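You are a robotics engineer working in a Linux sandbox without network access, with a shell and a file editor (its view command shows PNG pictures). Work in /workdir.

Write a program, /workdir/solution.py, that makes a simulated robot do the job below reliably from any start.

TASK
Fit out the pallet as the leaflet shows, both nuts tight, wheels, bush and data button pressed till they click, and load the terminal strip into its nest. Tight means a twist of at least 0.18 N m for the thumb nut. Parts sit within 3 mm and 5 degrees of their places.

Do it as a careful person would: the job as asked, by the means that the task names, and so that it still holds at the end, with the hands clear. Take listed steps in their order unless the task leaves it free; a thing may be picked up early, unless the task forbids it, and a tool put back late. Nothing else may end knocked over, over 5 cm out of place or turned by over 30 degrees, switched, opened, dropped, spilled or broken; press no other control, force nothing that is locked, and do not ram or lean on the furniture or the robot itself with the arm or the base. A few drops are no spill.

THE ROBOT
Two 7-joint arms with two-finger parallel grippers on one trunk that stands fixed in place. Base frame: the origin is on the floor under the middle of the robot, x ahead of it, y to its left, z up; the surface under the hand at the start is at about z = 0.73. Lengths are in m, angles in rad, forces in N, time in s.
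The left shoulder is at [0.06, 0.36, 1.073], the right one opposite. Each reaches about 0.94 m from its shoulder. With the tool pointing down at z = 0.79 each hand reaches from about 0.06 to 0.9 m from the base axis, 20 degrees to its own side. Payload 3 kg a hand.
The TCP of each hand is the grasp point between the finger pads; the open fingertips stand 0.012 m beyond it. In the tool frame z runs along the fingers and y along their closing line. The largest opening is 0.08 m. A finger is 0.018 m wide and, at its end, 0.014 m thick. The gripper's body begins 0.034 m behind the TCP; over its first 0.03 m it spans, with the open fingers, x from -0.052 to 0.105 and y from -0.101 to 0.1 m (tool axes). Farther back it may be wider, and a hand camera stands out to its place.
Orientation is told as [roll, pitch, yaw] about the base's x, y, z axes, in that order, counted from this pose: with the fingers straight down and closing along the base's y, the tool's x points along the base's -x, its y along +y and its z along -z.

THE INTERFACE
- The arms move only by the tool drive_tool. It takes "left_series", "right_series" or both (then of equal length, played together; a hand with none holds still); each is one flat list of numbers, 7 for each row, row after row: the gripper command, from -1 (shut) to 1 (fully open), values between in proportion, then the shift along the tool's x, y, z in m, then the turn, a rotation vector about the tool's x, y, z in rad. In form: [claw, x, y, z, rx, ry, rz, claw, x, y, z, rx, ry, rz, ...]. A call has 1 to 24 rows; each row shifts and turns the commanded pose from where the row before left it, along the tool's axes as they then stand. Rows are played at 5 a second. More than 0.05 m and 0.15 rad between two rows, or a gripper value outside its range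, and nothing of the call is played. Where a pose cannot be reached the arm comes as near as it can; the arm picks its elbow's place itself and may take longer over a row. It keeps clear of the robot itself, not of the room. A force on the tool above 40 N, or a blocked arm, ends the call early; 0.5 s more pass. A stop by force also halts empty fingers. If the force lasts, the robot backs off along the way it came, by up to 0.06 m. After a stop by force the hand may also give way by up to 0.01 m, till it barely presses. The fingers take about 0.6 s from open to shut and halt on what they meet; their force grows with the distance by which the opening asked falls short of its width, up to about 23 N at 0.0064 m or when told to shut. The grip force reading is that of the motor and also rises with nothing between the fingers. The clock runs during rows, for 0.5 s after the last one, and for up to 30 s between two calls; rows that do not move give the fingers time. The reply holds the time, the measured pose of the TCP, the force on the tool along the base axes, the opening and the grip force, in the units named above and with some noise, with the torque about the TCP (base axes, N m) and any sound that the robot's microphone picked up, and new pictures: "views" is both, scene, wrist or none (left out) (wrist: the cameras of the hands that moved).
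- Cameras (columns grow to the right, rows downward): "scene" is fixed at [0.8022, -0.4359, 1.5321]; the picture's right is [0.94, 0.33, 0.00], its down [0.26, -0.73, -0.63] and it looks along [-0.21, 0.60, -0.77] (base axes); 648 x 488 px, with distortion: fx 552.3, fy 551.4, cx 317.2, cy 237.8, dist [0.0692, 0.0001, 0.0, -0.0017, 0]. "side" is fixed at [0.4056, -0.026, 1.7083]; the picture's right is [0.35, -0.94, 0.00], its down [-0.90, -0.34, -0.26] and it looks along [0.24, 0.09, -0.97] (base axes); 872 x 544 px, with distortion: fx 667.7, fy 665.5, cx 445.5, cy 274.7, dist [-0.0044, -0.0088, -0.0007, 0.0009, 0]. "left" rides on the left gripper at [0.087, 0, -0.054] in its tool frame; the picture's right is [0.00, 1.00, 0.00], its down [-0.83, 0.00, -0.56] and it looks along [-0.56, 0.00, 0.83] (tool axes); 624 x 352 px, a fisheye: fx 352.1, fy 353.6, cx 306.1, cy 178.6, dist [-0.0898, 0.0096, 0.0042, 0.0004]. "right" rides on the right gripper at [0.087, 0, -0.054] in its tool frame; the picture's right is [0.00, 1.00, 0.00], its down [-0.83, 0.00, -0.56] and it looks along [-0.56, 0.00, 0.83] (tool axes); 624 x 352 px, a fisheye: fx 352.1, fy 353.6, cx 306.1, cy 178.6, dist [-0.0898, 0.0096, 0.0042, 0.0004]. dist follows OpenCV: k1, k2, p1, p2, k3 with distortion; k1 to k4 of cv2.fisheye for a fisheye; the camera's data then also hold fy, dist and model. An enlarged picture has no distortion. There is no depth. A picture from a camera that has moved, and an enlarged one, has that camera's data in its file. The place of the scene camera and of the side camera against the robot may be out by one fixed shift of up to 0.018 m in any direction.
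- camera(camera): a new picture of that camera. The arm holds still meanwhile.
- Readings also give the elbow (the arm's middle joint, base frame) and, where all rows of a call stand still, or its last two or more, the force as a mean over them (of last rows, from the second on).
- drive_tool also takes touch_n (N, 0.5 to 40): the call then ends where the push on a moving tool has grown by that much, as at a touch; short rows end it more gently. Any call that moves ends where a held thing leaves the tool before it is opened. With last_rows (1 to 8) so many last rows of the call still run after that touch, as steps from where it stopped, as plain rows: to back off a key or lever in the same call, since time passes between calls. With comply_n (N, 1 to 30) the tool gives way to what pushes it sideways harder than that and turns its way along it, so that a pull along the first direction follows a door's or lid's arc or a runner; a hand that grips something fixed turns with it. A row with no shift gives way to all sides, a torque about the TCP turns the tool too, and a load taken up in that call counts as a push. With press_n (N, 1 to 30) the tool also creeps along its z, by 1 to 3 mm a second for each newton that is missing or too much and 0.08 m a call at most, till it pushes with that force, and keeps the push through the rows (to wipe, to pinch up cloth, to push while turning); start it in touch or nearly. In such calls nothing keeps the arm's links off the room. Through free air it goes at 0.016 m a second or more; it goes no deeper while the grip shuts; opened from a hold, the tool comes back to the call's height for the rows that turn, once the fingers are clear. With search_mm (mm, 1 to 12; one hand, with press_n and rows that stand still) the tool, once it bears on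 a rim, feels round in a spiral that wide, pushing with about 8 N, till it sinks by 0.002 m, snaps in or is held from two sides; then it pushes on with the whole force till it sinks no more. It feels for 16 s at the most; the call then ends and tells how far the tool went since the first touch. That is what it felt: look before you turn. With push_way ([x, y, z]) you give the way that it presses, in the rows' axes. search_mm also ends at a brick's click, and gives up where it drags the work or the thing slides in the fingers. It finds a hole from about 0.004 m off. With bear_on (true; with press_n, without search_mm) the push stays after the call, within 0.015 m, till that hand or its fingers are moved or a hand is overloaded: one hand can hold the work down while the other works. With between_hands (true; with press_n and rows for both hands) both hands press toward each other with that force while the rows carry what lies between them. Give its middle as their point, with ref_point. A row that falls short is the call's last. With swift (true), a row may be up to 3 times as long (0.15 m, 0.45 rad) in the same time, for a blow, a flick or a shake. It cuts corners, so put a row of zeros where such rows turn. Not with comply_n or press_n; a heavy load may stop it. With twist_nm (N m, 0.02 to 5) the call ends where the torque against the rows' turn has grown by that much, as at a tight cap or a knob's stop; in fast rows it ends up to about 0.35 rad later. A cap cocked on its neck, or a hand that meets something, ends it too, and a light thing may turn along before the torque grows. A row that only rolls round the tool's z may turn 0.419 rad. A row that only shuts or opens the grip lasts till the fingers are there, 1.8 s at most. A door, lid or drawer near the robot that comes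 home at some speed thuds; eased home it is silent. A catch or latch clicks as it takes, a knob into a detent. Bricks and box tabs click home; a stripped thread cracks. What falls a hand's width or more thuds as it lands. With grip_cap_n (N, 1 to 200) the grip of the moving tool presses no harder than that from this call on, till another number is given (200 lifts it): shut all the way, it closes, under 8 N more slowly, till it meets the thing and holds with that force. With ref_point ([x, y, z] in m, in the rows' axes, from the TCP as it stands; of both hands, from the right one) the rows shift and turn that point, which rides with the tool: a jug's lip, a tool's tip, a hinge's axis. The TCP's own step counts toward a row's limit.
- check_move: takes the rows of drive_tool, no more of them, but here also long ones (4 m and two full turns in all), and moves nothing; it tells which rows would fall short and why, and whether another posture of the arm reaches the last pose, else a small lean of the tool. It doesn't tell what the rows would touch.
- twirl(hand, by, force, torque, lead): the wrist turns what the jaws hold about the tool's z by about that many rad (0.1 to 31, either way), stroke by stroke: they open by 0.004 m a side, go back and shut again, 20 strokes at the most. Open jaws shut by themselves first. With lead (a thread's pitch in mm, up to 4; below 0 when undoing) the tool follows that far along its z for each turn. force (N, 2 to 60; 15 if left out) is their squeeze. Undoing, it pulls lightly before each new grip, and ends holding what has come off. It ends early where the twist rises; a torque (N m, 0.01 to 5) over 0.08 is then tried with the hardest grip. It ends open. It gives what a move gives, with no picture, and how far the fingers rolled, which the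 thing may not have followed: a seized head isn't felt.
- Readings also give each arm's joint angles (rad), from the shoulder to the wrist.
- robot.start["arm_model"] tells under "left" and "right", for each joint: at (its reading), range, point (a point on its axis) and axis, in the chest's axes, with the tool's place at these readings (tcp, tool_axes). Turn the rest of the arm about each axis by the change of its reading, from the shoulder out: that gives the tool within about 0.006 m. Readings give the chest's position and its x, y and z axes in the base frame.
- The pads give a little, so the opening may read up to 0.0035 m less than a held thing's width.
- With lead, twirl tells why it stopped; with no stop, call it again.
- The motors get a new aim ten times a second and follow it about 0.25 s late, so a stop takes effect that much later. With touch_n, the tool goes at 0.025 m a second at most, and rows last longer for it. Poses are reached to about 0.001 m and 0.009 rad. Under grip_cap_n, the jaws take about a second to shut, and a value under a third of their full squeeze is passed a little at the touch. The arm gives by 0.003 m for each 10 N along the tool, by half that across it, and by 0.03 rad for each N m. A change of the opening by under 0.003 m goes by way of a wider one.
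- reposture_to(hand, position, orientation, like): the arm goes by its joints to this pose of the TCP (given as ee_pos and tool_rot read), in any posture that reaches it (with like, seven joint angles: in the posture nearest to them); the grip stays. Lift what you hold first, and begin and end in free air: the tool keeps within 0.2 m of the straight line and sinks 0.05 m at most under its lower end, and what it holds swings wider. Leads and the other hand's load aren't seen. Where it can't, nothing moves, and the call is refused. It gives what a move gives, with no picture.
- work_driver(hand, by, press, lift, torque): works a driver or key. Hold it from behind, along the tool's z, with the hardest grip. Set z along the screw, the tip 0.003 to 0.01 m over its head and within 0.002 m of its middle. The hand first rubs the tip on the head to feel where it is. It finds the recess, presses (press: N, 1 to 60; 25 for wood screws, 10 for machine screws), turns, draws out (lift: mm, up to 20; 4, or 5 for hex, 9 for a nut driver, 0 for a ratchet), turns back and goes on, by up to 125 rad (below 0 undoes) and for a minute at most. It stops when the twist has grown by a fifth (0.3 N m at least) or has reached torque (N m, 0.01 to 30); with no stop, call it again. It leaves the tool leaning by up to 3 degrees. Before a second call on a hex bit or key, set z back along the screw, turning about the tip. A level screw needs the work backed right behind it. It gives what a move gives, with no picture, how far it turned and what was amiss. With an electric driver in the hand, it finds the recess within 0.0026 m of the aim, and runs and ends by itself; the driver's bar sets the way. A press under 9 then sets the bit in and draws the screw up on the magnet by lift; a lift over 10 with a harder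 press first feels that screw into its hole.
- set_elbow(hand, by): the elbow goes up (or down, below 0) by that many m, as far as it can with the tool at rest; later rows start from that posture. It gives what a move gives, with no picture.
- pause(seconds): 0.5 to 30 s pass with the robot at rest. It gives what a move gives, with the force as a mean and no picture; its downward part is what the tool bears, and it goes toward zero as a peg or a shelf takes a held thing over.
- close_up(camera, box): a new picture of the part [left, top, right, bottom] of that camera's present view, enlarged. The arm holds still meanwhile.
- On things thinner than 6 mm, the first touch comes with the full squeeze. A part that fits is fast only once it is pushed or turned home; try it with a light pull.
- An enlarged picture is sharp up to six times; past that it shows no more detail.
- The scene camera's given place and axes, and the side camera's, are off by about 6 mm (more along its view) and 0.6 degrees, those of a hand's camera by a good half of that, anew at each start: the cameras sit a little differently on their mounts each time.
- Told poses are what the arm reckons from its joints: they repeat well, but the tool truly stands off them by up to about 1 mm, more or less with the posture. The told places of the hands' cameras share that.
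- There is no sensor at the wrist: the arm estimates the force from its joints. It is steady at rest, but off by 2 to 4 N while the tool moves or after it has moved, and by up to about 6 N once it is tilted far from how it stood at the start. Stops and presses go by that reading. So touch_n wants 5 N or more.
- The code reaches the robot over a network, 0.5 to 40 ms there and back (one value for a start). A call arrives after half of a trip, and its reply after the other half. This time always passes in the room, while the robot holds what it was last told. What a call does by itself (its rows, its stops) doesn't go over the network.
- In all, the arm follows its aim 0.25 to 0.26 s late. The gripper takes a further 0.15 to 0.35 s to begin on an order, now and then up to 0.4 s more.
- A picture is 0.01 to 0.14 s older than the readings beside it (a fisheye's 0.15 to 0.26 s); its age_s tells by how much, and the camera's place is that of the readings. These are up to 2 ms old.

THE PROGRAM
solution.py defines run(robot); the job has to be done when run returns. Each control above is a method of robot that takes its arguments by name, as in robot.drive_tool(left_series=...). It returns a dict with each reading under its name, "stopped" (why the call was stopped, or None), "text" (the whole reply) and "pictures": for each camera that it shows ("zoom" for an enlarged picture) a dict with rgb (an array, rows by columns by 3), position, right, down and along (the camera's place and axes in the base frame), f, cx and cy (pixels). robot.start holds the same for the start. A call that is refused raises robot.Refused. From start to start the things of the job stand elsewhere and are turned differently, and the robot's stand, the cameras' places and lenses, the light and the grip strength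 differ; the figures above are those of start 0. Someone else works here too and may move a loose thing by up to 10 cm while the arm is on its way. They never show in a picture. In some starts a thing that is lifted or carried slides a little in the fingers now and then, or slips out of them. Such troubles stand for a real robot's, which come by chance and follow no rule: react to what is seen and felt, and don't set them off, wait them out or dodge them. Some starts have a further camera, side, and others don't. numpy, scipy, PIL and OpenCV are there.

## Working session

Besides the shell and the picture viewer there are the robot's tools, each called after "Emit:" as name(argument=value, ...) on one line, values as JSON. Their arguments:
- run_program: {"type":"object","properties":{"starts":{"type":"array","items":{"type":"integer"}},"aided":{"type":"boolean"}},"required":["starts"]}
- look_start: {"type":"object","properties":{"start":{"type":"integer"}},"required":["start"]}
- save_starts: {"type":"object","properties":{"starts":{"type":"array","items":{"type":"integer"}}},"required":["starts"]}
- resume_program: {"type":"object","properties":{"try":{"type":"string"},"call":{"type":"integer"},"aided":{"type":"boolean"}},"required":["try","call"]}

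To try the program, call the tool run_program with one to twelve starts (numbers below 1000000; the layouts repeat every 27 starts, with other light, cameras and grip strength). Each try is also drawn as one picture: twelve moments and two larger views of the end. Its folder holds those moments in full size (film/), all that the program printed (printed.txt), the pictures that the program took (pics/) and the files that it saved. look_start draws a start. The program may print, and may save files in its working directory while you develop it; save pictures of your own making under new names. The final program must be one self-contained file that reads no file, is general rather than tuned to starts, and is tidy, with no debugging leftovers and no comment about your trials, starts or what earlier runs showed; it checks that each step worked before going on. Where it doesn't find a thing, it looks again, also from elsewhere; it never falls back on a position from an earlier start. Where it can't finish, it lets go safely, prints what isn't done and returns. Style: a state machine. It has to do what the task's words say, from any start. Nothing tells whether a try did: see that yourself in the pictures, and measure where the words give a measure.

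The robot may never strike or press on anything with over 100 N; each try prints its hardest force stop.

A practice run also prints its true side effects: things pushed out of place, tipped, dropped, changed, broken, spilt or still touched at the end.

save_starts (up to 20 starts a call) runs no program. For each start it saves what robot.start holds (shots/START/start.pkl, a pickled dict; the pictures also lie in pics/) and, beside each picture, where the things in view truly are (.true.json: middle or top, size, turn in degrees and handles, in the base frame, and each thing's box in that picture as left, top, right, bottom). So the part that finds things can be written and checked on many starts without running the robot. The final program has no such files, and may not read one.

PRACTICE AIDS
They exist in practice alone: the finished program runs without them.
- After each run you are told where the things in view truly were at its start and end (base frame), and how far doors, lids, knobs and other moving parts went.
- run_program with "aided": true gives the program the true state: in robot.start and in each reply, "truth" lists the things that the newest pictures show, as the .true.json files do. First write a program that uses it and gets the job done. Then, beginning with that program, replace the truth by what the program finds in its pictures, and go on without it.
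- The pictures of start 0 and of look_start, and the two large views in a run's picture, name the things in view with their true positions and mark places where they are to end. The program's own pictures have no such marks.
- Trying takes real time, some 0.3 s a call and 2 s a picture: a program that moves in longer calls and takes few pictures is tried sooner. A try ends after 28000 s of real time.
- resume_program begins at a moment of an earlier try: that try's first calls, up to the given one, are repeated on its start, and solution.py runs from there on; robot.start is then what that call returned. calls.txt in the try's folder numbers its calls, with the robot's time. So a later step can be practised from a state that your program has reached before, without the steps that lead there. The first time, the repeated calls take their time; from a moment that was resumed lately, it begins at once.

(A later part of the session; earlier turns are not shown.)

Emit:
run_program(starts=[320,321,322,323,324,325,326,327,328,329,330,331], aided=true)

```text
start 320: the program ran to its end; ended at 1652 s after 1016 calls; force stops 2, the hardest at 40 N; side effects: none; picture: runs/035_start320/film.png
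truly, at the start (base frame, m): steel dowel middle [0.73, 0.145, 0.758], turned -90.0 degrees; steel dowel middle [0.795, 0.145, 0.758], turned -90.0 degrees; nest block middle [0.88, 0.215, 0.748], turned -90.0 degrees; sensor flag middle [0.8, -0.13, 0.757], turned -90.0 degrees; terminal strip middle [0.709, -0.003, 0.748], turned 38.0 degrees; corner wheel middle [0.656, 0.115, 0.736], turned -45.0 degrees; corner wheel middle [0.655, 0.066, 0.736], turned -154.0 degrees; corner wheel middle [0.783, 0.327, 0.742], turned 169.0 degrees; corner wheel middle [0.648, 0.219, 0.736], turned -161.0 degrees; thumb nut middle [0.653, -0.209, 0.738], turned -165.0 degrees; thumb nut middle [0.645, -0.126, 0.738], turned 63.0 degrees; index bush middle [0.86, -0.099, 0.75], turned -19.0 degrees; data button middle [0.648, -0.259, 0.742], turned -102.0 degrees; blue hose plug middle [0.782, -0.424, 0.747], turned -112.0 degrees; red hose plug middle [0.827, -0.424, 0.747], turned -112.0 degrees; pallet kit board middle [0.8, 0.01, 0.741], turned -90.0 degrees
truly, at the end (base frame, m): steel dowel middle [0.78, -0.019, 0.766], turned -102.0 degrees; steel dowel middle [0.78, 0.041, 0.766], turned -89.0 degrees; nest block middle [0.762, 0.011, 0.766], turned -90.0 degrees; sensor flag middle [0.803, -0.129, 0.757], turned -90.0 degrees; terminal strip middle [0.716, -0.157, 0.748], turned 90.0 degrees; corner wheel middle [0.816, 0.08, 0.766], turned -31.0 degrees; corner wheel middle [0.816, -0.058, 0.766], turned -166.0 degrees; corner wheel middle [0.708, -0.058, 0.766], turned 106.0 degrees; corner wheel middle [0.708, 0.08, 0.766], turned -158.0 degrees; thumb nut middle [0.762, 0.073, 0.781], turned -164.0 degrees; thumb nut middle [0.762, -0.051, 0.781], turned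 18.0 degrees; index bush middle [0.935, -0.035, 0.749], turned 180.0 degrees; data button middle [0.811, 0.011, 0.759], turned -49.0 degrees
CARRY: dropped on purpose
CARRY: dropped on purpose
CARRY: dropped on purpose
CARRY: dropped on purpose
CARRY: dropped on purpose
DRAG: the fingertips did not meet the bush
DRAG: the right arm was stopped in row 3 (right hand): the force on the tool passed its limit at 40 N (the readings are from after the stop); the commanded pose is now the measured one
DRAG: the right arm was stopped in row 3 (right hand): the force on the tool passed its limit at 40 N (the readings are from after the stop); the commanded pose is now the measured one
SEARCH: the left arm was out of reach
SEARCH: the left arm was out of reach
Not done: bush, flag, terminal strip
t 1652 calls 1016 mishaps 10 cpu 266 MB 238 elbow y 0.40

start 321: the program ran to its end; ended at 1429 s after 921 calls; force stops 1, the hardest at 40 N; side effects: pl bush on the floor; picture: runs/035_start321/film.png
truly, at the start (base frame, m): steel dowel middle [0.63, 0.245, 0.758], turned -90.0 degrees; steel dowel middle [0.695, 0.245, 0.758], turned -90.0 degrees; nest block middle [0.732, 0.357, 0.748], turned 135.0 degrees; sensor flag middle [0.7, -0.03, 0.757], turned -90.0 degrees; terminal strip middle [0.626, 0.118, 0.748], turned 118.0 degrees; corner wheel middle [0.563, 0.401, 0.742], turned 23.0 degrees; corner wheel middle [0.635, 0.51, 0.736], turned -131.0 degrees; corner wheel middle [0.562, 0.226, 0.742], turned 46.0 degrees; corner wheel middle [0.584, 0.315, 0.746], turned -18.0 degrees; thumb nut middle [0.667, -0.114, 0.747], turned 154.0 degrees; thumb nut middle [0.839, -0.148, 0.741], turned 102.0 degrees; index bush middle [0.772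, -0.043, 0.75], turned -125.0 degrees; data button middle [0.772, -0.16, 0.75], turned 170.0 degrees; blue hose plug middle [0.682, -0.324, 0.747], turned -112.0 degrees; red hose plug middle [0.727, -0.324, 0.747], turned -112.0 degrees; pallet kit board middle [0.7, 0.11, 0.741], turned -90.0 degrees
truly, at the end (base frame, m): steel dowel middle [0.759, 0.14, 0.766], turned -92.0 degrees; steel dowel middle [0.759, 0.08, 0.766], turned -90.0 degrees; nest block middle [0.741, 0.109, 0.766], turned -90.0 degrees; sensor flag middle [0.7, -0.03, 0.757], turned -90.0 degrees; terminal strip middle [0.626, 0.118, 0.748], turned 118.0 degrees; corner wheel middle [0.686, 0.179, 0.766], turned -30.0 degrees; corner wheel middle [0.794, 0.041, 0.766], turned 120.0 degrees; corner wheel middle [0.686, 0.041, 0.766], turned 43.0 degrees; corner wheel middle [0.794, 0.178, 0.766], turned 72.0 degrees; thumb nut middle [0.74, 0.172, 0.781], turned 124.0 degrees; thumb nut middle [0.74, 0.048, 0.781], turned 43.0 degrees; index bush middle [0.406, -0.012, 0.01], turned -119.0 degrees; data button middle [0.789, 0.109, 0.759], turned 171.0 degrees; blue hose plug middle [0.682, -0.324, 0.747], turned -112.0 degrees; red hose plug middle [0.727, -0.324, 0.747], turned -112.0 degrees
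CARRY: dropped on purpose
INSERT: the left arm was stopped in row 2 (left hand): the force on the tool passed its limit at 40 N (the readings are from after the stop); the commanded pose is now the measured one
PRESS: the wheel does not click
CARRY: dropped on purpose
SEARCH: not found: bush
SEARCH: not found: bush
SEARCH: not found: bush
SEARCH: not found: bush
SEARCH: not found: bush
Not done: bush, flag, terminal strip
t 1429 calls 921 mishaps 9 cpu 145 MB 247 elbow y 0.41

start 322: the program ran to its end; ended at 1729 s after 1146 calls; force stops 0; side effects: none; picture: runs/035_start322/film.png
truly, at the start (base frame, m): steel dowel middle [0.68, 0.245, 0.758], turned -90.0 degrees; steel dowel middle [0.745, 0.245, 0.758], turned -90.0 degrees; nest block middle [0.83, 0.315, 0.748], turned -90.0 degrees; sensor flag middle [0.75, -0.03, 0.757], turned -90.0 degrees; terminal strip middle [0.644, -0.227, 0.738], turned 162.0 degrees; corner wheel middle [0.688, 0.185, 0.746], turned 124.0 degrees; corner wheel middle [0.643, 0.273, 0.746], turned 65.0 degrees; corner wheel middle [0.594, 0.142, 0.736], turned 117.0 degrees; corner wheel middle [0.734, 0.285, 0.746], turned -45.0 degrees; thumb nut middle [0.787, -0.002, 0.747], turned -160.0 degrees; thumb nut middle [0.609, 0.005, 0.739], turned -72.0 degrees; index bush middle [0.684, -0.123, 0.75], turned 75.0 degrees; data button middle [0.595, -0.106, 0.74], turned 102.0 degrees; blue hose plug middle [0.732, -0.324, 0.747], turned -112.0 degrees; pallet kit board middle [0.75, 0.11, 0.741], turned -90.0 degrees; red hose plug middle [0.777, -0.324, 0.747], turned -112.0 degrees
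truly, at the end (base frame, m): steel dowel middle [0.788, 0.139, 0.766], turned -106.0 degrees; steel dowel middle [0.786, 0.079, 0.766], turned -92.0 degrees; nest block middle [0.769, 0.109, 0.766], turned -91.0 degrees; sensor flag middle [0.719, 0.134, 0.765], turned 89.0 degrees; terminal strip middle [0.762, 0.11, 0.776], turned -91.0 degrees; corner wheel middle [0.824, 0.177, 0.766], turned 122.0 degrees; corner wheel middle [0.713, 0.041, 0.766], turned 79.0 degrees; corner wheel middle [0.716, 0.179, 0.766], turned 87.0 degrees; corner wheel middle [0.821, 0.039, 0.766], turned 161.0 degrees; thumb nut middle [0.767, 0.047, 0.781], turned 141.0 degrees; thumb nut middle [0.77, 0.171, 0.781], turned -109.0 degrees; index bush middle [0.719, 0.084, 0.76], turned 73.0 degrees; data button middle [0.817, 0.108, 0.759], turned 71.0 degrees; blue hose plug middle [0.732, -0.324, 0.747], turned -112.0 degrees
CARRY: dropped on purpose
CARRY: dropped on purpose
PRESS: the wheel does not click
CARRY: dropped on purpose
GRASP: the fingers missed the flag
SET_DOWN: the left arm was out of reach
CARRY: the left arm was out of reach
CARRY: the left arm was out of reach
CARRY: dropped on purpose
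The pallet is fitted out.
t 1729 calls 1146 mishaps 9 cpu 297 MB 242 elbow y 0.40

start 323: the program ran to its end; ended at 614 s after 399 calls; force stops 0; side effects: none; picture: runs/035_start323/film.png
truly, at the start (base frame, m): steel dowel middle [0.63, 0.295, 0.758], turned -90.0 degrees; steel dowel middle [0.695, 0.295, 0.758], turned -90.0 degrees; nest block middle [0.78, 0.365, 0.748], turned -90.0 degrees; sensor flag middle [0.7, 0.02, 0.757], turned -90.0 degrees; terminal strip middle [0.571, 0.003, 0.748], turned 64.0 degrees; corner wheel middle [0.805, 0.522, 0.736], turned 163.0 degrees; corner wheel middle [0.597, 0.24, 0.746], turned 24.0 degrees; corner wheel middle [0.636, 0.459, 0.746], turned 38.0 degrees; corner wheel middle [0.867, 0.443, 0.736], turned 111.0 degrees; thumb nut middle [0.57, -0.078, 0.747], turned -42.0 degrees; thumb nut middle [0.758, -0.004, 0.747], turned -10.0 degrees; index bush middle [0.655, -0.189, 0.74], turned 171.0 degrees; data button middle [0.656, -0.127, 0.75], turned -79.0 degrees; blue hose plug middle [0.682, -0.274, 0.747], turned -112.0 degrees; red hose plug middle [0.727, -0.274, 0.747], turned -112.0 degrees; pallet kit board middle [0.7, 0.16, 0.741], turned -90.0 degrees
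truly, at the end (base frame, m): steel dowel middle [0.758, 0.19, 0.766], turned -97.0 degrees; steel dowel middle [0.758, 0.131, 0.766], turned -90.0 degrees; nest block middle [0.74, 0.16, 0.766], turned -91.0 degrees; sensor flag middle [0.69, 0.184, 0.765], turned -90.0 degrees; terminal strip middle [0.733, 0.161, 0.776], turned 89.0 degrees; corner wheel middle [0.685, 0.092, 0.766], turned 88.0 degrees; corner wheel middle [0.686, 0.23, 0.766], turned 24.0 degrees; corner wheel middle [0.794, 0.229, 0.766], turned 38.0 degrees; corner wheel middle [0.793, 0.091, 0.766], turned 125.0 degrees; thumb nut middle [0.74, 0.222, 0.781], turned -70.0 degrees; thumb nut middle [0.739, 0.098, 0.781], turned -37.0 degrees; index bush middle [0.69, 0.135, 0.76], turned -159.0 degrees; data button middle [0.788, 0.16, 0.759], turned -50.0 degrees; blue hose plug middle [0.682, -0.274, 0.747], turned -112.0 degrees; red hose plug middle [0.727, -0.274, 0.747], turned -112.0 degrees
CARRY: dropped on purpose
The pallet is fitted out.
t 614 calls 399 mishaps 1 cpu 51 MB 217 elbow y 0.44

start 324: the program ran to its end; ended at 943 s after 624 calls; force stops 0; side effects: none; picture: runs/035_start324/film.png
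truly, at the start (base frame, m): steel dowel middle [0.63, 0.145, 0.758], turned -90.0 degrees; steel dowel middle [0.695, 0.145, 0.758], turned -90.0 degrees; nest block middle [0.78, 0.215, 0.748], turned -90.0 degrees; sensor flag middle [0.7, -0.13, 0.757], turned -90.0 degrees; terminal strip middle [0.77, -0.144, 0.748], turned -17.0 degrees; corner wheel middle [0.867, 0.344, 0.736], turned 55.0 degrees; corner wheel middle [0.694, 0.405, 0.736], turned -44.0 degrees; corner wheel middle [0.607, 0.403, 0.736], turned 102.0 degrees; corner wheel middle [0.562, 0.181, 0.742], turned 148.0 degrees; thumb nut middle [0.659, -0.153, 0.747], turned 78.0 degrees; thumb nut middle [0.554, -0.008, 0.738], turned 100.0 degrees; index bush middle [0.622, -0.051, 0.75], turned 171.0 degrees; data button middle [0.604, -0.204, 0.75], turned 3.0 degrees; pallet plate middle [0.74, 0.01, 0.763], turned -90.0 degrees; pallet kit board middle [0.7, 0.01, 0.741], turned -90.0 degrees; blue hose plug middle [0.682, -0.424, 0.747], turned -112.0 degrees
truly, at the end (base frame, m): steel dowel middle [0.758, 0.04, 0.766], turned -94.0 degrees; steel dowel middle [0.757, -0.02, 0.766], turned 146.0 degrees; nest block middle [0.74, 0.01, 0.766], turned -90.0 degrees; sensor flag middle [0.69, 0.034, 0.765], turned -91.0 degrees; terminal strip middle [0.733, 0.01, 0.776], turned 90.0 degrees; corner wheel middle [0.794, 0.078, 0.766], turned 69.0 degrees; corner wheel middle [0.686, 0.079, 0.766], turned -44.0 degrees; corner wheel middle [0.684, -0.059, 0.766], turned 102.0 degrees; corner wheel middle [0.792, -0.06, 0.766], turned -14.0 degrees; thumb nut middle [0.739, -0.052, 0.781], turned 29.0 degrees; thumb nut middle [0.74, 0.072, 0.781], turned 54.0 degrees; index bush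 middle [0.69, -0.016, 0.76], turned 151.0 degrees; data button middle [0.788, 0.009, 0.759], turned 17.0 degrees; blue hose plug middle [0.682, -0.424, 0.747], turned -112.0 degrees; red hose plug middle [0.727, -0.424, 0.747], turned -112.0 degrees
CARRY: dropped on purpose
CARRY: dropped on purpose
CARRY: dropped on purpose
CARRY: dropped on purpose
The pallet is fitted out.
t 943 calls 624 mishaps 4 cpu 128 MB 236 elbow y 0.40

start 325: the program ran to its end; ended at 665 s after 440 calls; force stops 0; side effects: none; picture: runs/035_start325/film.png
truly, at the start (base frame, m): steel dowel middle [0.63, 0.195, 0.758], turned -90.0 degrees; steel dowel middle [0.695, 0.195, 0.758], turned -90.0 degrees; nest block middle [0.782, 0.377, 0.747], turned -74.0 degrees; sensor flag middle [0.7, -0.08, 0.757], turned -90.0 degrees; terminal strip middle [0.602, 0.154, 0.748], turned -1.0 degrees; corner wheel middle [0.688, 0.41, 0.736], turned 121.0 degrees; corner wheel middle [0.594, 0.289, 0.746], turned -4.0 degrees; corner wheel middle [0.588, 0.423, 0.736], turned -40.0 degrees; corner wheel middle [0.598, -0.021, 0.746], turned -105.0 degrees; thumb nut middle [0.698, -0.172, 0.747], turned -88.0 degrees; thumb nut middle [0.611, 0.095, 0.747], turned -120.0 degrees; index bush middle [0.611, 0.05, 0.75], turned -148.0 degrees; data button middle [0.734, -0.074, 0.75], turned 54.0 degrees; pallet kit board middle [0.7, 0.06, 0.741], turned -90.0 degrees; pallet plate middle [0.74, 0.06, 0.763], turned -90.0 degrees; blue hose plug middle [0.682, -0.374, 0.747], turned -112.0 degrees
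truly, at the end (base frame, m): steel dowel middle [0.759, 0.09, 0.766], turned -104.0 degrees; steel dowel middle [0.758, 0.03, 0.766], turned -81.0 degrees; nest block middle [0.74, 0.06, 0.766], turned -90.0 degrees; sensor flag middle [0.69, 0.084, 0.765], turned -90.0 degrees; terminal strip middle [0.733, 0.061, 0.776], turned -90.0 degrees; corner wheel middle [0.686, 0.129, 0.766], turned 90.0 degrees; corner wheel middle [0.794, -0.01, 0.766], turned 8.0 degrees; corner wheel middle [0.794, 0.128, 0.766], turned -40.0 degrees; corner wheel middle [0.686, -0.009, 0.766], turned -120.0 degrees; thumb nut middle [0.74, -0.002, 0.781], turned -118.0 degrees; thumb nut middle [0.74, 0.122, 0.781], turned -150.0 degrees; index bush middle [0.691, 0.034, 0.76], turned -147.0 degrees; data button middle [0.789, 0.059, 0.759], turned 84.0 degrees; blue hose plug middle [0.682, -0.374, 0.747], turned -112.0 degrees; red hose plug middle [0.727, -0.374, 0.747], turned -112.0 degrees
CARRY: dropped on purpose
CARRY: dropped on purpose
The pallet is fitted out.
t 665 calls 440 mishaps 2 cpu 69 MB 238 elbow y 0.41

start 326: the program ran to its end; ended at 1616 s after 961 calls; force stops 0; side effects: none; picture: runs/035_start326/film.png
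truly, at the start (base frame, m): steel dowel middle [0.63, 0.245, 0.758], turned -90.0 degrees; steel dowel middle [0.695, 0.245, 0.758], turned -90.0 degrees; nest block middle [0.78, 0.315, 0.748], turned -90.0 degrees; sensor flag middle [0.7, -0.03, 0.757], turned -90.0 degrees; terminal strip middle [0.79, -0.159, 0.748], turned 130.0 degrees; corner wheel middle [0.602, 0.176, 0.746], turned -2.0 degrees; corner wheel middle [0.632, 0.04, 0.746], turned 122.0 degrees; corner wheel middle [0.858, 0.358, 0.736], turned 80.0 degrees; corner wheel middle [0.716, 0.381, 0.746], turned 60.0 degrees; thumb nut middle [0.616, 0.113, 0.747], turned 8.0 degrees; thumb nut middle [0.624, -0.157, 0.747], turned 41.0 degrees; index bush middle [0.703, -0.255, 0.739], turned -7.0 degrees; data button middle [0.575, 0.067, 0.75], turned 98.0 degrees; blue hose plug middle [0.682, -0.324, 0.747], turned -112.0 degrees; red hose plug middle [0.727, -0.324, 0.747], turned -112.0 degrees; pallet kit board middle [0.7, 0.11, 0.741], turned -90.0 degrees
truly, at the end (base frame, m): steel dowel middle [0.757, 0.14, 0.766], turned -76.0 degrees; steel dowel middle [0.757, 0.079, 0.766], turned -117.0 degrees; nest block middle [0.739, 0.109, 0.766], turned -91.0 degrees; sensor flag middle [0.7, -0.03, 0.757], turned -90.0 degrees; terminal strip middle [0.79, -0.159, 0.748], turned 130.0 degrees; corner wheel middle [0.793, 0.178, 0.766], turned -18.0 degrees; corner wheel middle [0.684, 0.041, 0.766], turned 152.0 degrees; corner wheel middle [0.839, 0.145, 0.75], turned 87.0 degrees; corner wheel middle [0.685, 0.179, 0.766], turned -31.0 degrees; thumb nut middle [0.739, 0.172, 0.781], turned 23.0 degrees; thumb nut middle [0.738, 0.048, 0.781], turned 11.0 degrees; index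 bush middle [0.703, -0.255, 0.739], turned -7.0 degrees; data button middle [0.575, 0.067, 0.75], turned 98.0 degrees; blue hose plug middle [0.682, -0.324, 0.747], turned -112.0 degrees; red hose plug middle [0.727, -0.324, 0.747], turned -112.0 degrees
CARRY: the left arm was stopped in row 9 (left hand): the held thing left the tool; the commanded pose is now the measured one
CARRY: the nest slipped out of the fingers
CARRY: the left arm was stopped in row 7 (left hand): the held thing left the tool; the commanded pose is now the measured one
CARRY: dropped on purpose
APPROACH: the wheel is not where it was
APPROACH: the wheel is not where it was
APPROACH: the looks at the wheel do not agree
APPROACH: the wheel is not where it was
APPROACH: the looks at the wheel do not agree
Not done: wheel, data button, bush, flag, terminal strip
t 1616 calls 961 mishaps 9 cpu 452 MB 261 elbow y 0.41

start 327: the program ran to its end; ended at 892 s after 532 calls; force stops 0; side effects: none; picture: runs/035_start327/film.png
truly, at the start (base frame, m): steel dowel middle [0.68, 0.195, 0.758], turned -90.0 degrees; steel dowel middle [0.745, 0.195, 0.758], turned -90.0 degrees; nest block middle [0.812, 0.244, 0.748], turned 100.0 degrees; sensor flag middle [0.75, -0.08, 0.757], turned -90.0 degrees; terminal strip middle [0.826, -0.183, 0.748], turned -111.0 degrees; corner wheel middle [0.701, 0.407, 0.736], turned -126.0 degrees; corner wheel middle [0.807, 0.431, 0.736], turned -109.0 degrees; corner wheel middle [0.6, 0.193, 0.736], turned 31.0 degrees; corner wheel middle [0.596, 0.331, 0.736], turned -162.0 degrees; thumb nut middle [0.638, 0.101, 0.747], turned 84.0 degrees; thumb nut middle [0.874, -0.292, 0.738], turned -113.0 degrees; index bush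 middle [0.668, -0.003, 0.75], turned -107.0 degrees; data button middle [0.749, -0.268, 0.74], turned 115.0 degrees; pallet kit board middle [0.75, 0.06, 0.741], turned -90.0 degrees; pallet plate middle [0.79, 0.06, 0.763], turned -90.0 degrees
truly, at the end (base frame, m): steel dowel middle [0.769, 0.029, 0.766], turned -90.0 degrees; steel dowel middle [0.769, 0.09, 0.766], turned -92.0 degrees; nest block middle [0.771, 0.129, 0.782], turned -65.0 degrees; sensor flag middle [0.75, -0.08, 0.757], turned -90.0 degrees; terminal strip middle [0.826, -0.183, 0.748], turned -111.0 degrees; corner wheel middle [0.701, 0.407, 0.736], turned -126.0 degrees; corner wheel middle [0.807, 0.431, 0.736], turned -109.0 degrees; corner wheel middle [0.6, 0.193, 0.736], turned 31.0 degrees; corner wheel middle [0.596, 0.331, 0.736], turned -162.0 degrees; thumb nut middle [0.638, 0.101, 0.747], turned 84.0 degrees; thumb nut middle [0.874, -0.292, 0.738], turned -113.0 degrees; index bush middle [0.642, -0.023, 0.75], turned -106.0 degrees; data button middle [0.749, -0.268, 0.74], turned 115.0 degrees; blue hose plug middle [0.732, -0.374, 0.747], turned -112.0 degrees
CARRY: dropped on purpose
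CHOOSE: there is no way to go on with the nest
APPROACH: the nest is not where it was
CHOOSE: there is no way to go on with the nest
DRAG: the fingertips did not meet the nest
DRAG: the fingertips did not meet the nest
Not done: nest, thumb nut, thumb nut, wheel, wheel, wheel, wheel, data button, bush, flag, terminal strip
t 892 calls 532 mishaps 6 cpu 296 MB 267 elbow y 0.40

start 328: the program ran to its end; ended at 718 s after 543 calls; force stops 0; side effects: none; picture: runs/035_start328/film.png
truly, at the start (base frame, m): steel dowel middle [0.73, 0.195, 0.758], turned -90.0 degrees; steel dowel middle [0.795, 0.195, 0.758], turned -90.0 degrees; nest block middle [0.82, 0.296, 0.748], turned 98.0 degrees; sensor flag middle [0.8, -0.08, 0.757], turned -90.0 degrees; terminal strip middle [0.866, -0.148, 0.748], turned 144.0 degrees; corner wheel middle [0.679, 0.333, 0.746], turned 98.0 degrees; corner wheel middle [0.674, 0.379, 0.742], turned 146.0 degrees; corner wheel middle [0.694, 0.101, 0.746], turned 179.0 degrees; corner wheel middle [0.653, 0.149, 0.736], turned 178.0 degrees; thumb nut middle [0.85, -0.232, 0.747], turned -142.0 degrees; thumb nut middle [0.703, -0.205, 0.747], turned -142.0 degrees; index bush middle [0.656, -0.062, 0.74], turned 80.0 degrees; data button middle [0.755, -0.277, 0.74], turned 116.0 degrees; blue hose plug middle [0.782, -0.374, 0.747], turned -112.0 degrees; red hose plug middle [0.827, -0.374, 0.747], turned -112.0 degrees; pallet kit board middle [0.8, 0.06, 0.741], turned -90.0 degrees
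truly, at the end (base frame, m): steel dowel middle [0.694, 0.228, 0.744], turned -58.0 degrees; steel dowel middle [0.769, 0.09, 0.766], turned -75.0 degrees; nest block middle [0.82, 0.296, 0.748], turned 98.0 degrees; sensor flag middle [0.8, -0.08, 0.757], turned -90.0 degrees; terminal strip middle [0.866, -0.148, 0.748], turned 144.0 degrees; corner wheel middle [0.679, 0.333, 0.746], turned 98.0 degrees; corner wheel middle [0.674, 0.379, 0.742], turned 146.0 degrees; corner wheel middle [0.693, -0.108, 0.746], turned -171.0 degrees; corner wheel middle [0.653, 0.149, 0.736], turned 178.0 degrees; thumb nut middle [0.85, -0.232, 0.747], turned -143.0 degrees; thumb nut middle [0.703, -0.205, 0.747], turned -142.0 degrees; index bush middle [0.656, -0.062, 0.74], turned 80.0 degrees; data button middle [0.755, -0.277, 0.74], turned 116.0 degrees
CARRY: dropped on purpose
CARRY: dropped on purpose
GRASP: the fingers missed the dowel
GRASP: the fingers missed the dowel
GRASP: the fingers missed the dowel
GRASP: the fingers missed the dowel
GRASP: the fingers missed the dowel
Not done: dowel, nest, thumb nut, thumb nut, wheel, wheel, wheel, wheel, data button, bush, flag, terminal strip
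t 718 calls 543 mishaps 7 cpu 176 MB 237 elbow y 0.39

start 329: the program ran to its end; ended at 1020 s after 671 calls; force stops 0; side effects: none; picture: runs/035_start329/film.png
truly, at the start (base frame, m): steel dowel middle [0.68, 0.195, 0.758], turned -90.0 degrees; steel dowel middle [0.745, 0.195, 0.758], turned -90.0 degrees; nest block middle [0.812, 0.377, 0.747], turned 137.0 degrees; sensor flag middle [0.75, -0.08, 0.757], turned -90.0 degrees; terminal strip middle [0.821, -0.296, 0.738], turned 10.0 degrees; corner wheel middle [0.667, 0.275, 0.746], turned -115.0 degrees; corner wheel middle [0.638, 0.087, 0.746], turned -75.0 degrees; corner wheel middle [0.688, 0.142, 0.746], turned -35.0 degrees; corner wheel middle [0.714, 0.235, 0.746], turned 6.0 degrees; thumb nut middle [0.622, -0.215, 0.747], turned 179.0 degrees; thumb nut middle [0.593, -0.02, 0.738], turned -174.0 degrees; index bush middle [0.816, -0.231, 0.75], turned 64.0 degrees; data button middle [0.708, -0.199, 0.75], turned 19.0 degrees; blue hose plug middle [0.732, -0.374, 0.747], turned -112.0 degrees; red hose plug middle [0.777, -0.374, 0.747], turned -112.0 degrees; pallet kit board middle [0.75, 0.06, 0.741], turned -90.0 degrees
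truly, at the end (base frame, m): steel dowel middle [0.766, 0.091, 0.766], turned -98.0 degrees; steel dowel middle [0.767, 0.031, 0.766], turned -77.0 degrees; nest block middle [0.748, 0.06, 0.766], turned -90.0 degrees; sensor flag middle [0.698, 0.085, 0.765], turned -90.0 degrees; terminal strip middle [0.741, 0.06, 0.776], turned 90.0 degrees; corner wheel middle [0.694, 0.13, 0.766], turned -145.0 degrees; corner wheel middle [0.694, -0.008, 0.766], turned -89.0 degrees; corner wheel middle [0.802, -0.008, 0.766], turned -74.0 degrees; corner wheel middle [0.802, 0.13, 0.766], turned 9.0 degrees; thumb nut middle [0.748, -0.001, 0.781], turned 163.0 degrees; thumb nut middle [0.748, 0.123, 0.781], turned 121.0 degrees; index bush middle [0.699, 0.035, 0.76], turned 46.0 degrees; data button middle [0.797, 0.061, 0.759], turned 65.0 degrees; blue hose plug middle [0.732, -0.374, 0.747], turned -112.0 degrees
CARRY: dropped on purpose
CARRY: dropped on purpose
CARRY: dropped on purpose
CARRY: dropped on purpose
The pallet is fitted out.
t 1020 calls 671 mishaps 4 cpu 139 MB 235 elbow y 0.39

start 330: the program crashed; ended at 1 s after 1 calls; force stops 0; side effects: none; picture: runs/035_start330/film.png
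truly, at the start (base frame, m): steel dowel middle [0.63, 0.295, 0.758], turned -90.0 degrees; steel dowel middle [0.695, 0.295, 0.758], turned -90.0 degrees; nest block middle [0.78, 0.365, 0.748], turned -90.0 degrees; sensor flag middle [0.7, 0.02, 0.757], turned -90.0 degrees; terminal strip middle [0.803, -0.11, 0.748], turned 24.0 degrees; corner wheel middle [0.6, 0.363, 0.746], turned -104.0 degrees; corner wheel middle [0.674, 0.337, 0.746], turned -156.0 degrees; corner wheel middle [0.551, 0.438, 0.736], turned -89.0 degrees; corner wheel middle [0.543, 0.347, 0.736], turned 173.0 degrees; thumb nut middle [0.614, 0.189, 0.747], turned -140.0 degrees; thumb nut middle [0.619, -0.012, 0.747], turned -34.0 degrees; index bush middle [0.771, -0.049, 0.75], turned 113.0 degrees; data button middle [0.658, -0.179, 0.74], turned 106.0 degrees; blue hose plug middle [0.682, -0.274, 0.747], turned -112.0 degrees; pallet kit board middle [0.7, 0.16, 0.741], turned -90.0 degrees; pallet plate middle [0.74, 0.16, 0.763], turned -90.0 degrees
truly, at the end (base frame, m): steel dowel middle [0.63, 0.295, 0.758], turned -90.0 degrees; steel dowel middle [0.695, 0.295, 0.758], turned -90.0 degrees; nest block middle [0.78, 0.365, 0.748], turned -90.0 degrees; sensor flag middle [0.7, 0.02, 0.757], turned -90.0 degrees; terminal strip middle [0.803, -0.11, 0.748], turned 24.0 degrees; corner wheel middle [0.6, 0.363, 0.746], turned -104.0 degrees; corner wheel middle [0.674, 0.337, 0.746], turned -156.0 degrees; corner wheel middle [0.551, 0.438, 0.736], turned -89.0 degrees; corner wheel middle [0.543, 0.347, 0.736], turned 173.0 degrees; thumb nut middle [0.614, 0.189, 0.747], turned -140.0 degrees; thumb nut middle [0.619, -0.012, 0.747], turned -34.0 degrees; index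 bush middle [0.771, -0.049, 0.75], turned 113.0 degrees; data button middle [0.658, -0.179, 0.74], turned 106.0 degrees; blue hose plug middle [0.682, -0.274, 0.747], turned -112.0 degrees; pallet kit board middle [0.7, 0.16, 0.741], turned -90.0 degrees; pallet plate middle [0.74, 0.16, 0.763], turned -90.0 degrees
Traceback (most recent call last):
  File "solution.py", line 2494, in run
    try: job.run()
         ~~~~~~~^^
  File "solution.py", line 1984, in run
    state = getattr(self, state.name.lower())()
  File "solution.py", line 2429, in g
    try: r = f(self)
             ~^^^^^^
  File "solution.py", line 2034, in find_kit
    _, view = self.look_from(eye, eye[1])
              ~~~~~~~~~~~~~~^^^^^^^^^^^^^
  File "solution.py", line 2012, in look_from
    self.travel(arm, pose(eye - TOOL_DOWN @ arm.mount[:3, 3], TOOL_DOWN))
    ~~~~~~~~~~~^^^^^^^^^^^^^^^^^^^^^^^^^^^^^^^^^^^^^^^^^^^^^^^^^^^^^^^^^^
  File "solution.py", line 2005, in travel
    self.park(other)
    ~~~~~~~~~^^^^^^^
  File "solution.py", line 1999, in park
    self.fly(arm, arm.home)
    ~~~~~~~~^^^^^^^^^^^^^^^
  File "solution.py", line 1995, in fly
    arm.follow(route(arm, goal, self.bench.terrain(), load), self.bench.wall)
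    ~~~~~~~~~~^^^^^^^^^^^^^^^^^^^^^^^^^^^^^^^^^^^^^^^^^^^^^^^^^^^^^^^^^^^^^^^
  File "solution.py", line 767, in follow
    self.place_elbow(waypoints[:STAGE], limit)
    ~~~~~~~~~~~~~~~~^^^^^^^^^^^^^^^^^^^^^^^^^^
  File "solution.py", line 795, in place_elbow
    stop = self.note(self.robot.reposture_to(hand=self.hand, like=posture.tolist(), **goal))["stopped"]
                     ~~~~~~~~~~~~~~~~~~~~~~~^^^^^^^^^^^^^^^^^^^^^^^^^^^^^^^^^^^^^^^^^^^^^^^
  File "solution.py", line 2414, in call
    if name == 'reposture_to': L(f"    [{_S['calls']}] ELBOW {kw['hand']} {np.array(_S['el'][kw['hand']])*100} -> {np.array(rep[kw['hand']+'_elbow'])*100} dq {np.abs(np.array(rep[kw['hand']+'_joint angles'])-kw['like']).max():.3f} dp {(np.array(rep[kw['hand']+'_ee_pos'])-kw['position'])*1e3} t {_S['t']:.1f} {rep['stopped'] or ''}")
                                                                                    ~~^^^^^^
KeyError: 'el'

start 331: the program ran to its end; ended at 1042 s after 699 calls; force stops 1, the hardest at 40 N; side effects: none; picture: runs/035_start331/film.png
truly, at the start (base frame, m): steel dowel middle [0.63, 0.195, 0.758], turned -90.0 degrees; steel dowel middle [0.695, 0.195, 0.758], turned -90.0 degrees; nest block middle [0.78, 0.265, 0.748], turned -90.0 degrees; sensor flag middle [0.7, -0.08, 0.757], turned -90.0 degrees; terminal strip middle [0.617, -0.076, 0.748], turned -123.0 degrees; corner wheel middle [0.622, 0.07, 0.746], turned -43.0 degrees; corner wheel middle [0.564, 0.376, 0.742], turned -112.0 degrees; corner wheel middle [0.595, 0.19, 0.746], turned 39.0 degrees; corner wheel middle [0.689, 0.441, 0.736], turned -41.0 degrees; thumb nut middle [0.625, -0.294, 0.738], turned -150.0 degrees; thumb nut middle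 [0.596, 0.12, 0.747], turned 16.0 degrees; index bush middle [0.761, -0.249, 0.75], turned 13.0 degrees; data button middle [0.637, 0.021, 0.75], turned -152.0 degrees; blue hose plug middle [0.682, -0.374, 0.747], turned -112.0 degrees; red hose plug middle [0.727, -0.374, 0.747], turned -112.0 degrees; pallet plate middle [0.74, 0.06, 0.763], turned -90.0 degrees
truly, at the end (base frame, m): steel dowel middle [0.758, 0.031, 0.766], turned -79.0 degrees; steel dowel middle [0.758, 0.091, 0.766], turned -96.0 degrees; nest block middle [0.739, 0.062, 0.766], turned -90.0 degrees; sensor flag middle [0.69, 0.084, 0.765], turned -90.0 degrees; terminal strip middle [0.733, 0.062, 0.776], turned -90.0 degrees; corner wheel middle [0.794, 0.129, 0.766], turned -29.0 degrees; corner wheel middle [0.793, -0.009, 0.766], turned 89.0 degrees; corner wheel middle [0.685, -0.008, 0.766], turned 61.0 degrees; corner wheel middle [0.686, 0.13, 0.766], turned -41.0 degrees; thumb nut middle [0.739, -0.001, 0.781], turned -179.0 degrees; thumb nut middle [0.74, 0.123, 0.781], turned -29.0 degrees; index bush middle [0.69, 0.035, 0.76], turned -37.0 degrees; data button middle [0.789, 0.06, 0.759], turned -105.0 degrees; blue hose plug middle [0.682, -0.374, 0.747], turned -112.0 degrees; red hose plug middle [0.727, -0.374, 0.747], turned -112.0 degrees
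CARRY: dropped on purpose
CARRY: dropped on purpose
CARRY: dropped on purpose
CARRY: dropped on purpose
DRAG: the left arm was stopped in row 3 (left hand): the force on the tool passed its limit at 40 N (the readings are from after the stop); the commanded pose is now the measured one
SET_DOWN: the right arm was stopped in row 5 (right hand): the held thing left the tool; the commanded pose is now the measured one
The pallet is fitted out.
t 1042 calls 699 mishaps 6 cpu 120 MB 230 elbow y 0.41
```

```bash
cd /workdir; sed -i "s/ey=0)/ey=0, el={h: [0,0,0] for h in HANDS})/" tail.py; cat sh.py; python lg.py 035 328 | cut -c1-1500; grep -n "GRASP" -B6 -A6 runs/035_start328/log.txt | sed -n '/DROP/,$p' | head -5; grep -n "missed the dowel" runs/035_start328/log.txt
```

```text
"""sh.py RUN START FROMCALL TOCALL: part of a log"""
import sys,re
T=open(f'/workdir/runs/{sys.argv[1]}_start{sys.argv[2]}/log.txt').read()
for blk in re.split(r'\n(?=\[\d+ p)',T):
    m=re.match(r'\[(\d+) p',blk)
    if m and int(sys.argv[3])<=int(m[1])<=int(sys.argv[4]):
        blk=re.sub(r'stopped in row (\d+) \(\w+ hand\): the (force on the tool changed|torque grew).*',r'STOP\1',blk)
        blk=re.sub(r' cpu \d+| tilt 0.[01]|\'|touch_n|twist_nm','',blk); blk=re.sub(r' +',' ',blk).replace('[ ','[').replace(' ]',']')
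        if 'INSPECT' in blk.split('\n')[0] and len(sys.argv)<6: blk=blk.split('\n')[0]
        print('\n'.join(l[:190] for l in blk.split('\n')))
start328 gf ['27.0'] SURV wheR* <<69 DROP: DROPPED wheel 4/5 at [710.1 -44.8 768.5] tilt 0.2 yaw -75.0>> RECO INSP SURV wheR* PULL dowL <<145 DROP: DROPPED dowel 3/5 at [756.5 125.6 817.6] tilt 0.1 yaw -90.0>> RECO INSP SURV dowL:6 DRAG INSP SURV dowL* dowR*(30/60) dowR(32/50) dowR(30/50) <<271 GRASP: the fingers missed the dowel>> RECO INSP SURV dowL*(30/60) dowR(30/50) dowR(34/45) dowR(38/40) <<337 GRASP: the fingers missed the dowel>> RECO INSP SURV dowL*(30/60) dowR(24/55) dowR(34/35) dowR(35/55) <<406 GRASP: the fingers missed the dowel>> RECO INSP SURV dowL*(30/60) dowR(30/50) dowR(33/45) dowR(30/45) <<474 GRASP: the fingers missed the dowel>> RECO INSP SURV dowL*(30/60) dowR(31/50) <<537 GRASP: the fingers missed the dowel>>
46-[69 p25] 0s DROP
47-  MISHAP DROPPED wheel 4/5 at [710.1 -44.8 768.5] tilt 0.2 yaw -75.0
48-[69 p25] 98s cpu 18 RECOVER
49-[71 p25] 100s cpu 18 INSPECT
50-  p26 measure_pallet: [840.9  60.2 757.5] tilt 0.1 yaw -0.1 0.87
254:  MISHAP the fingers missed the dowel
320:  MISHAP the fingers missed the dowel
391:  MISHAP the fingers missed the dowel
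459:  MISHAP the fingers missed the dowel
518:  MISHAP the fingers missed the dowel
```

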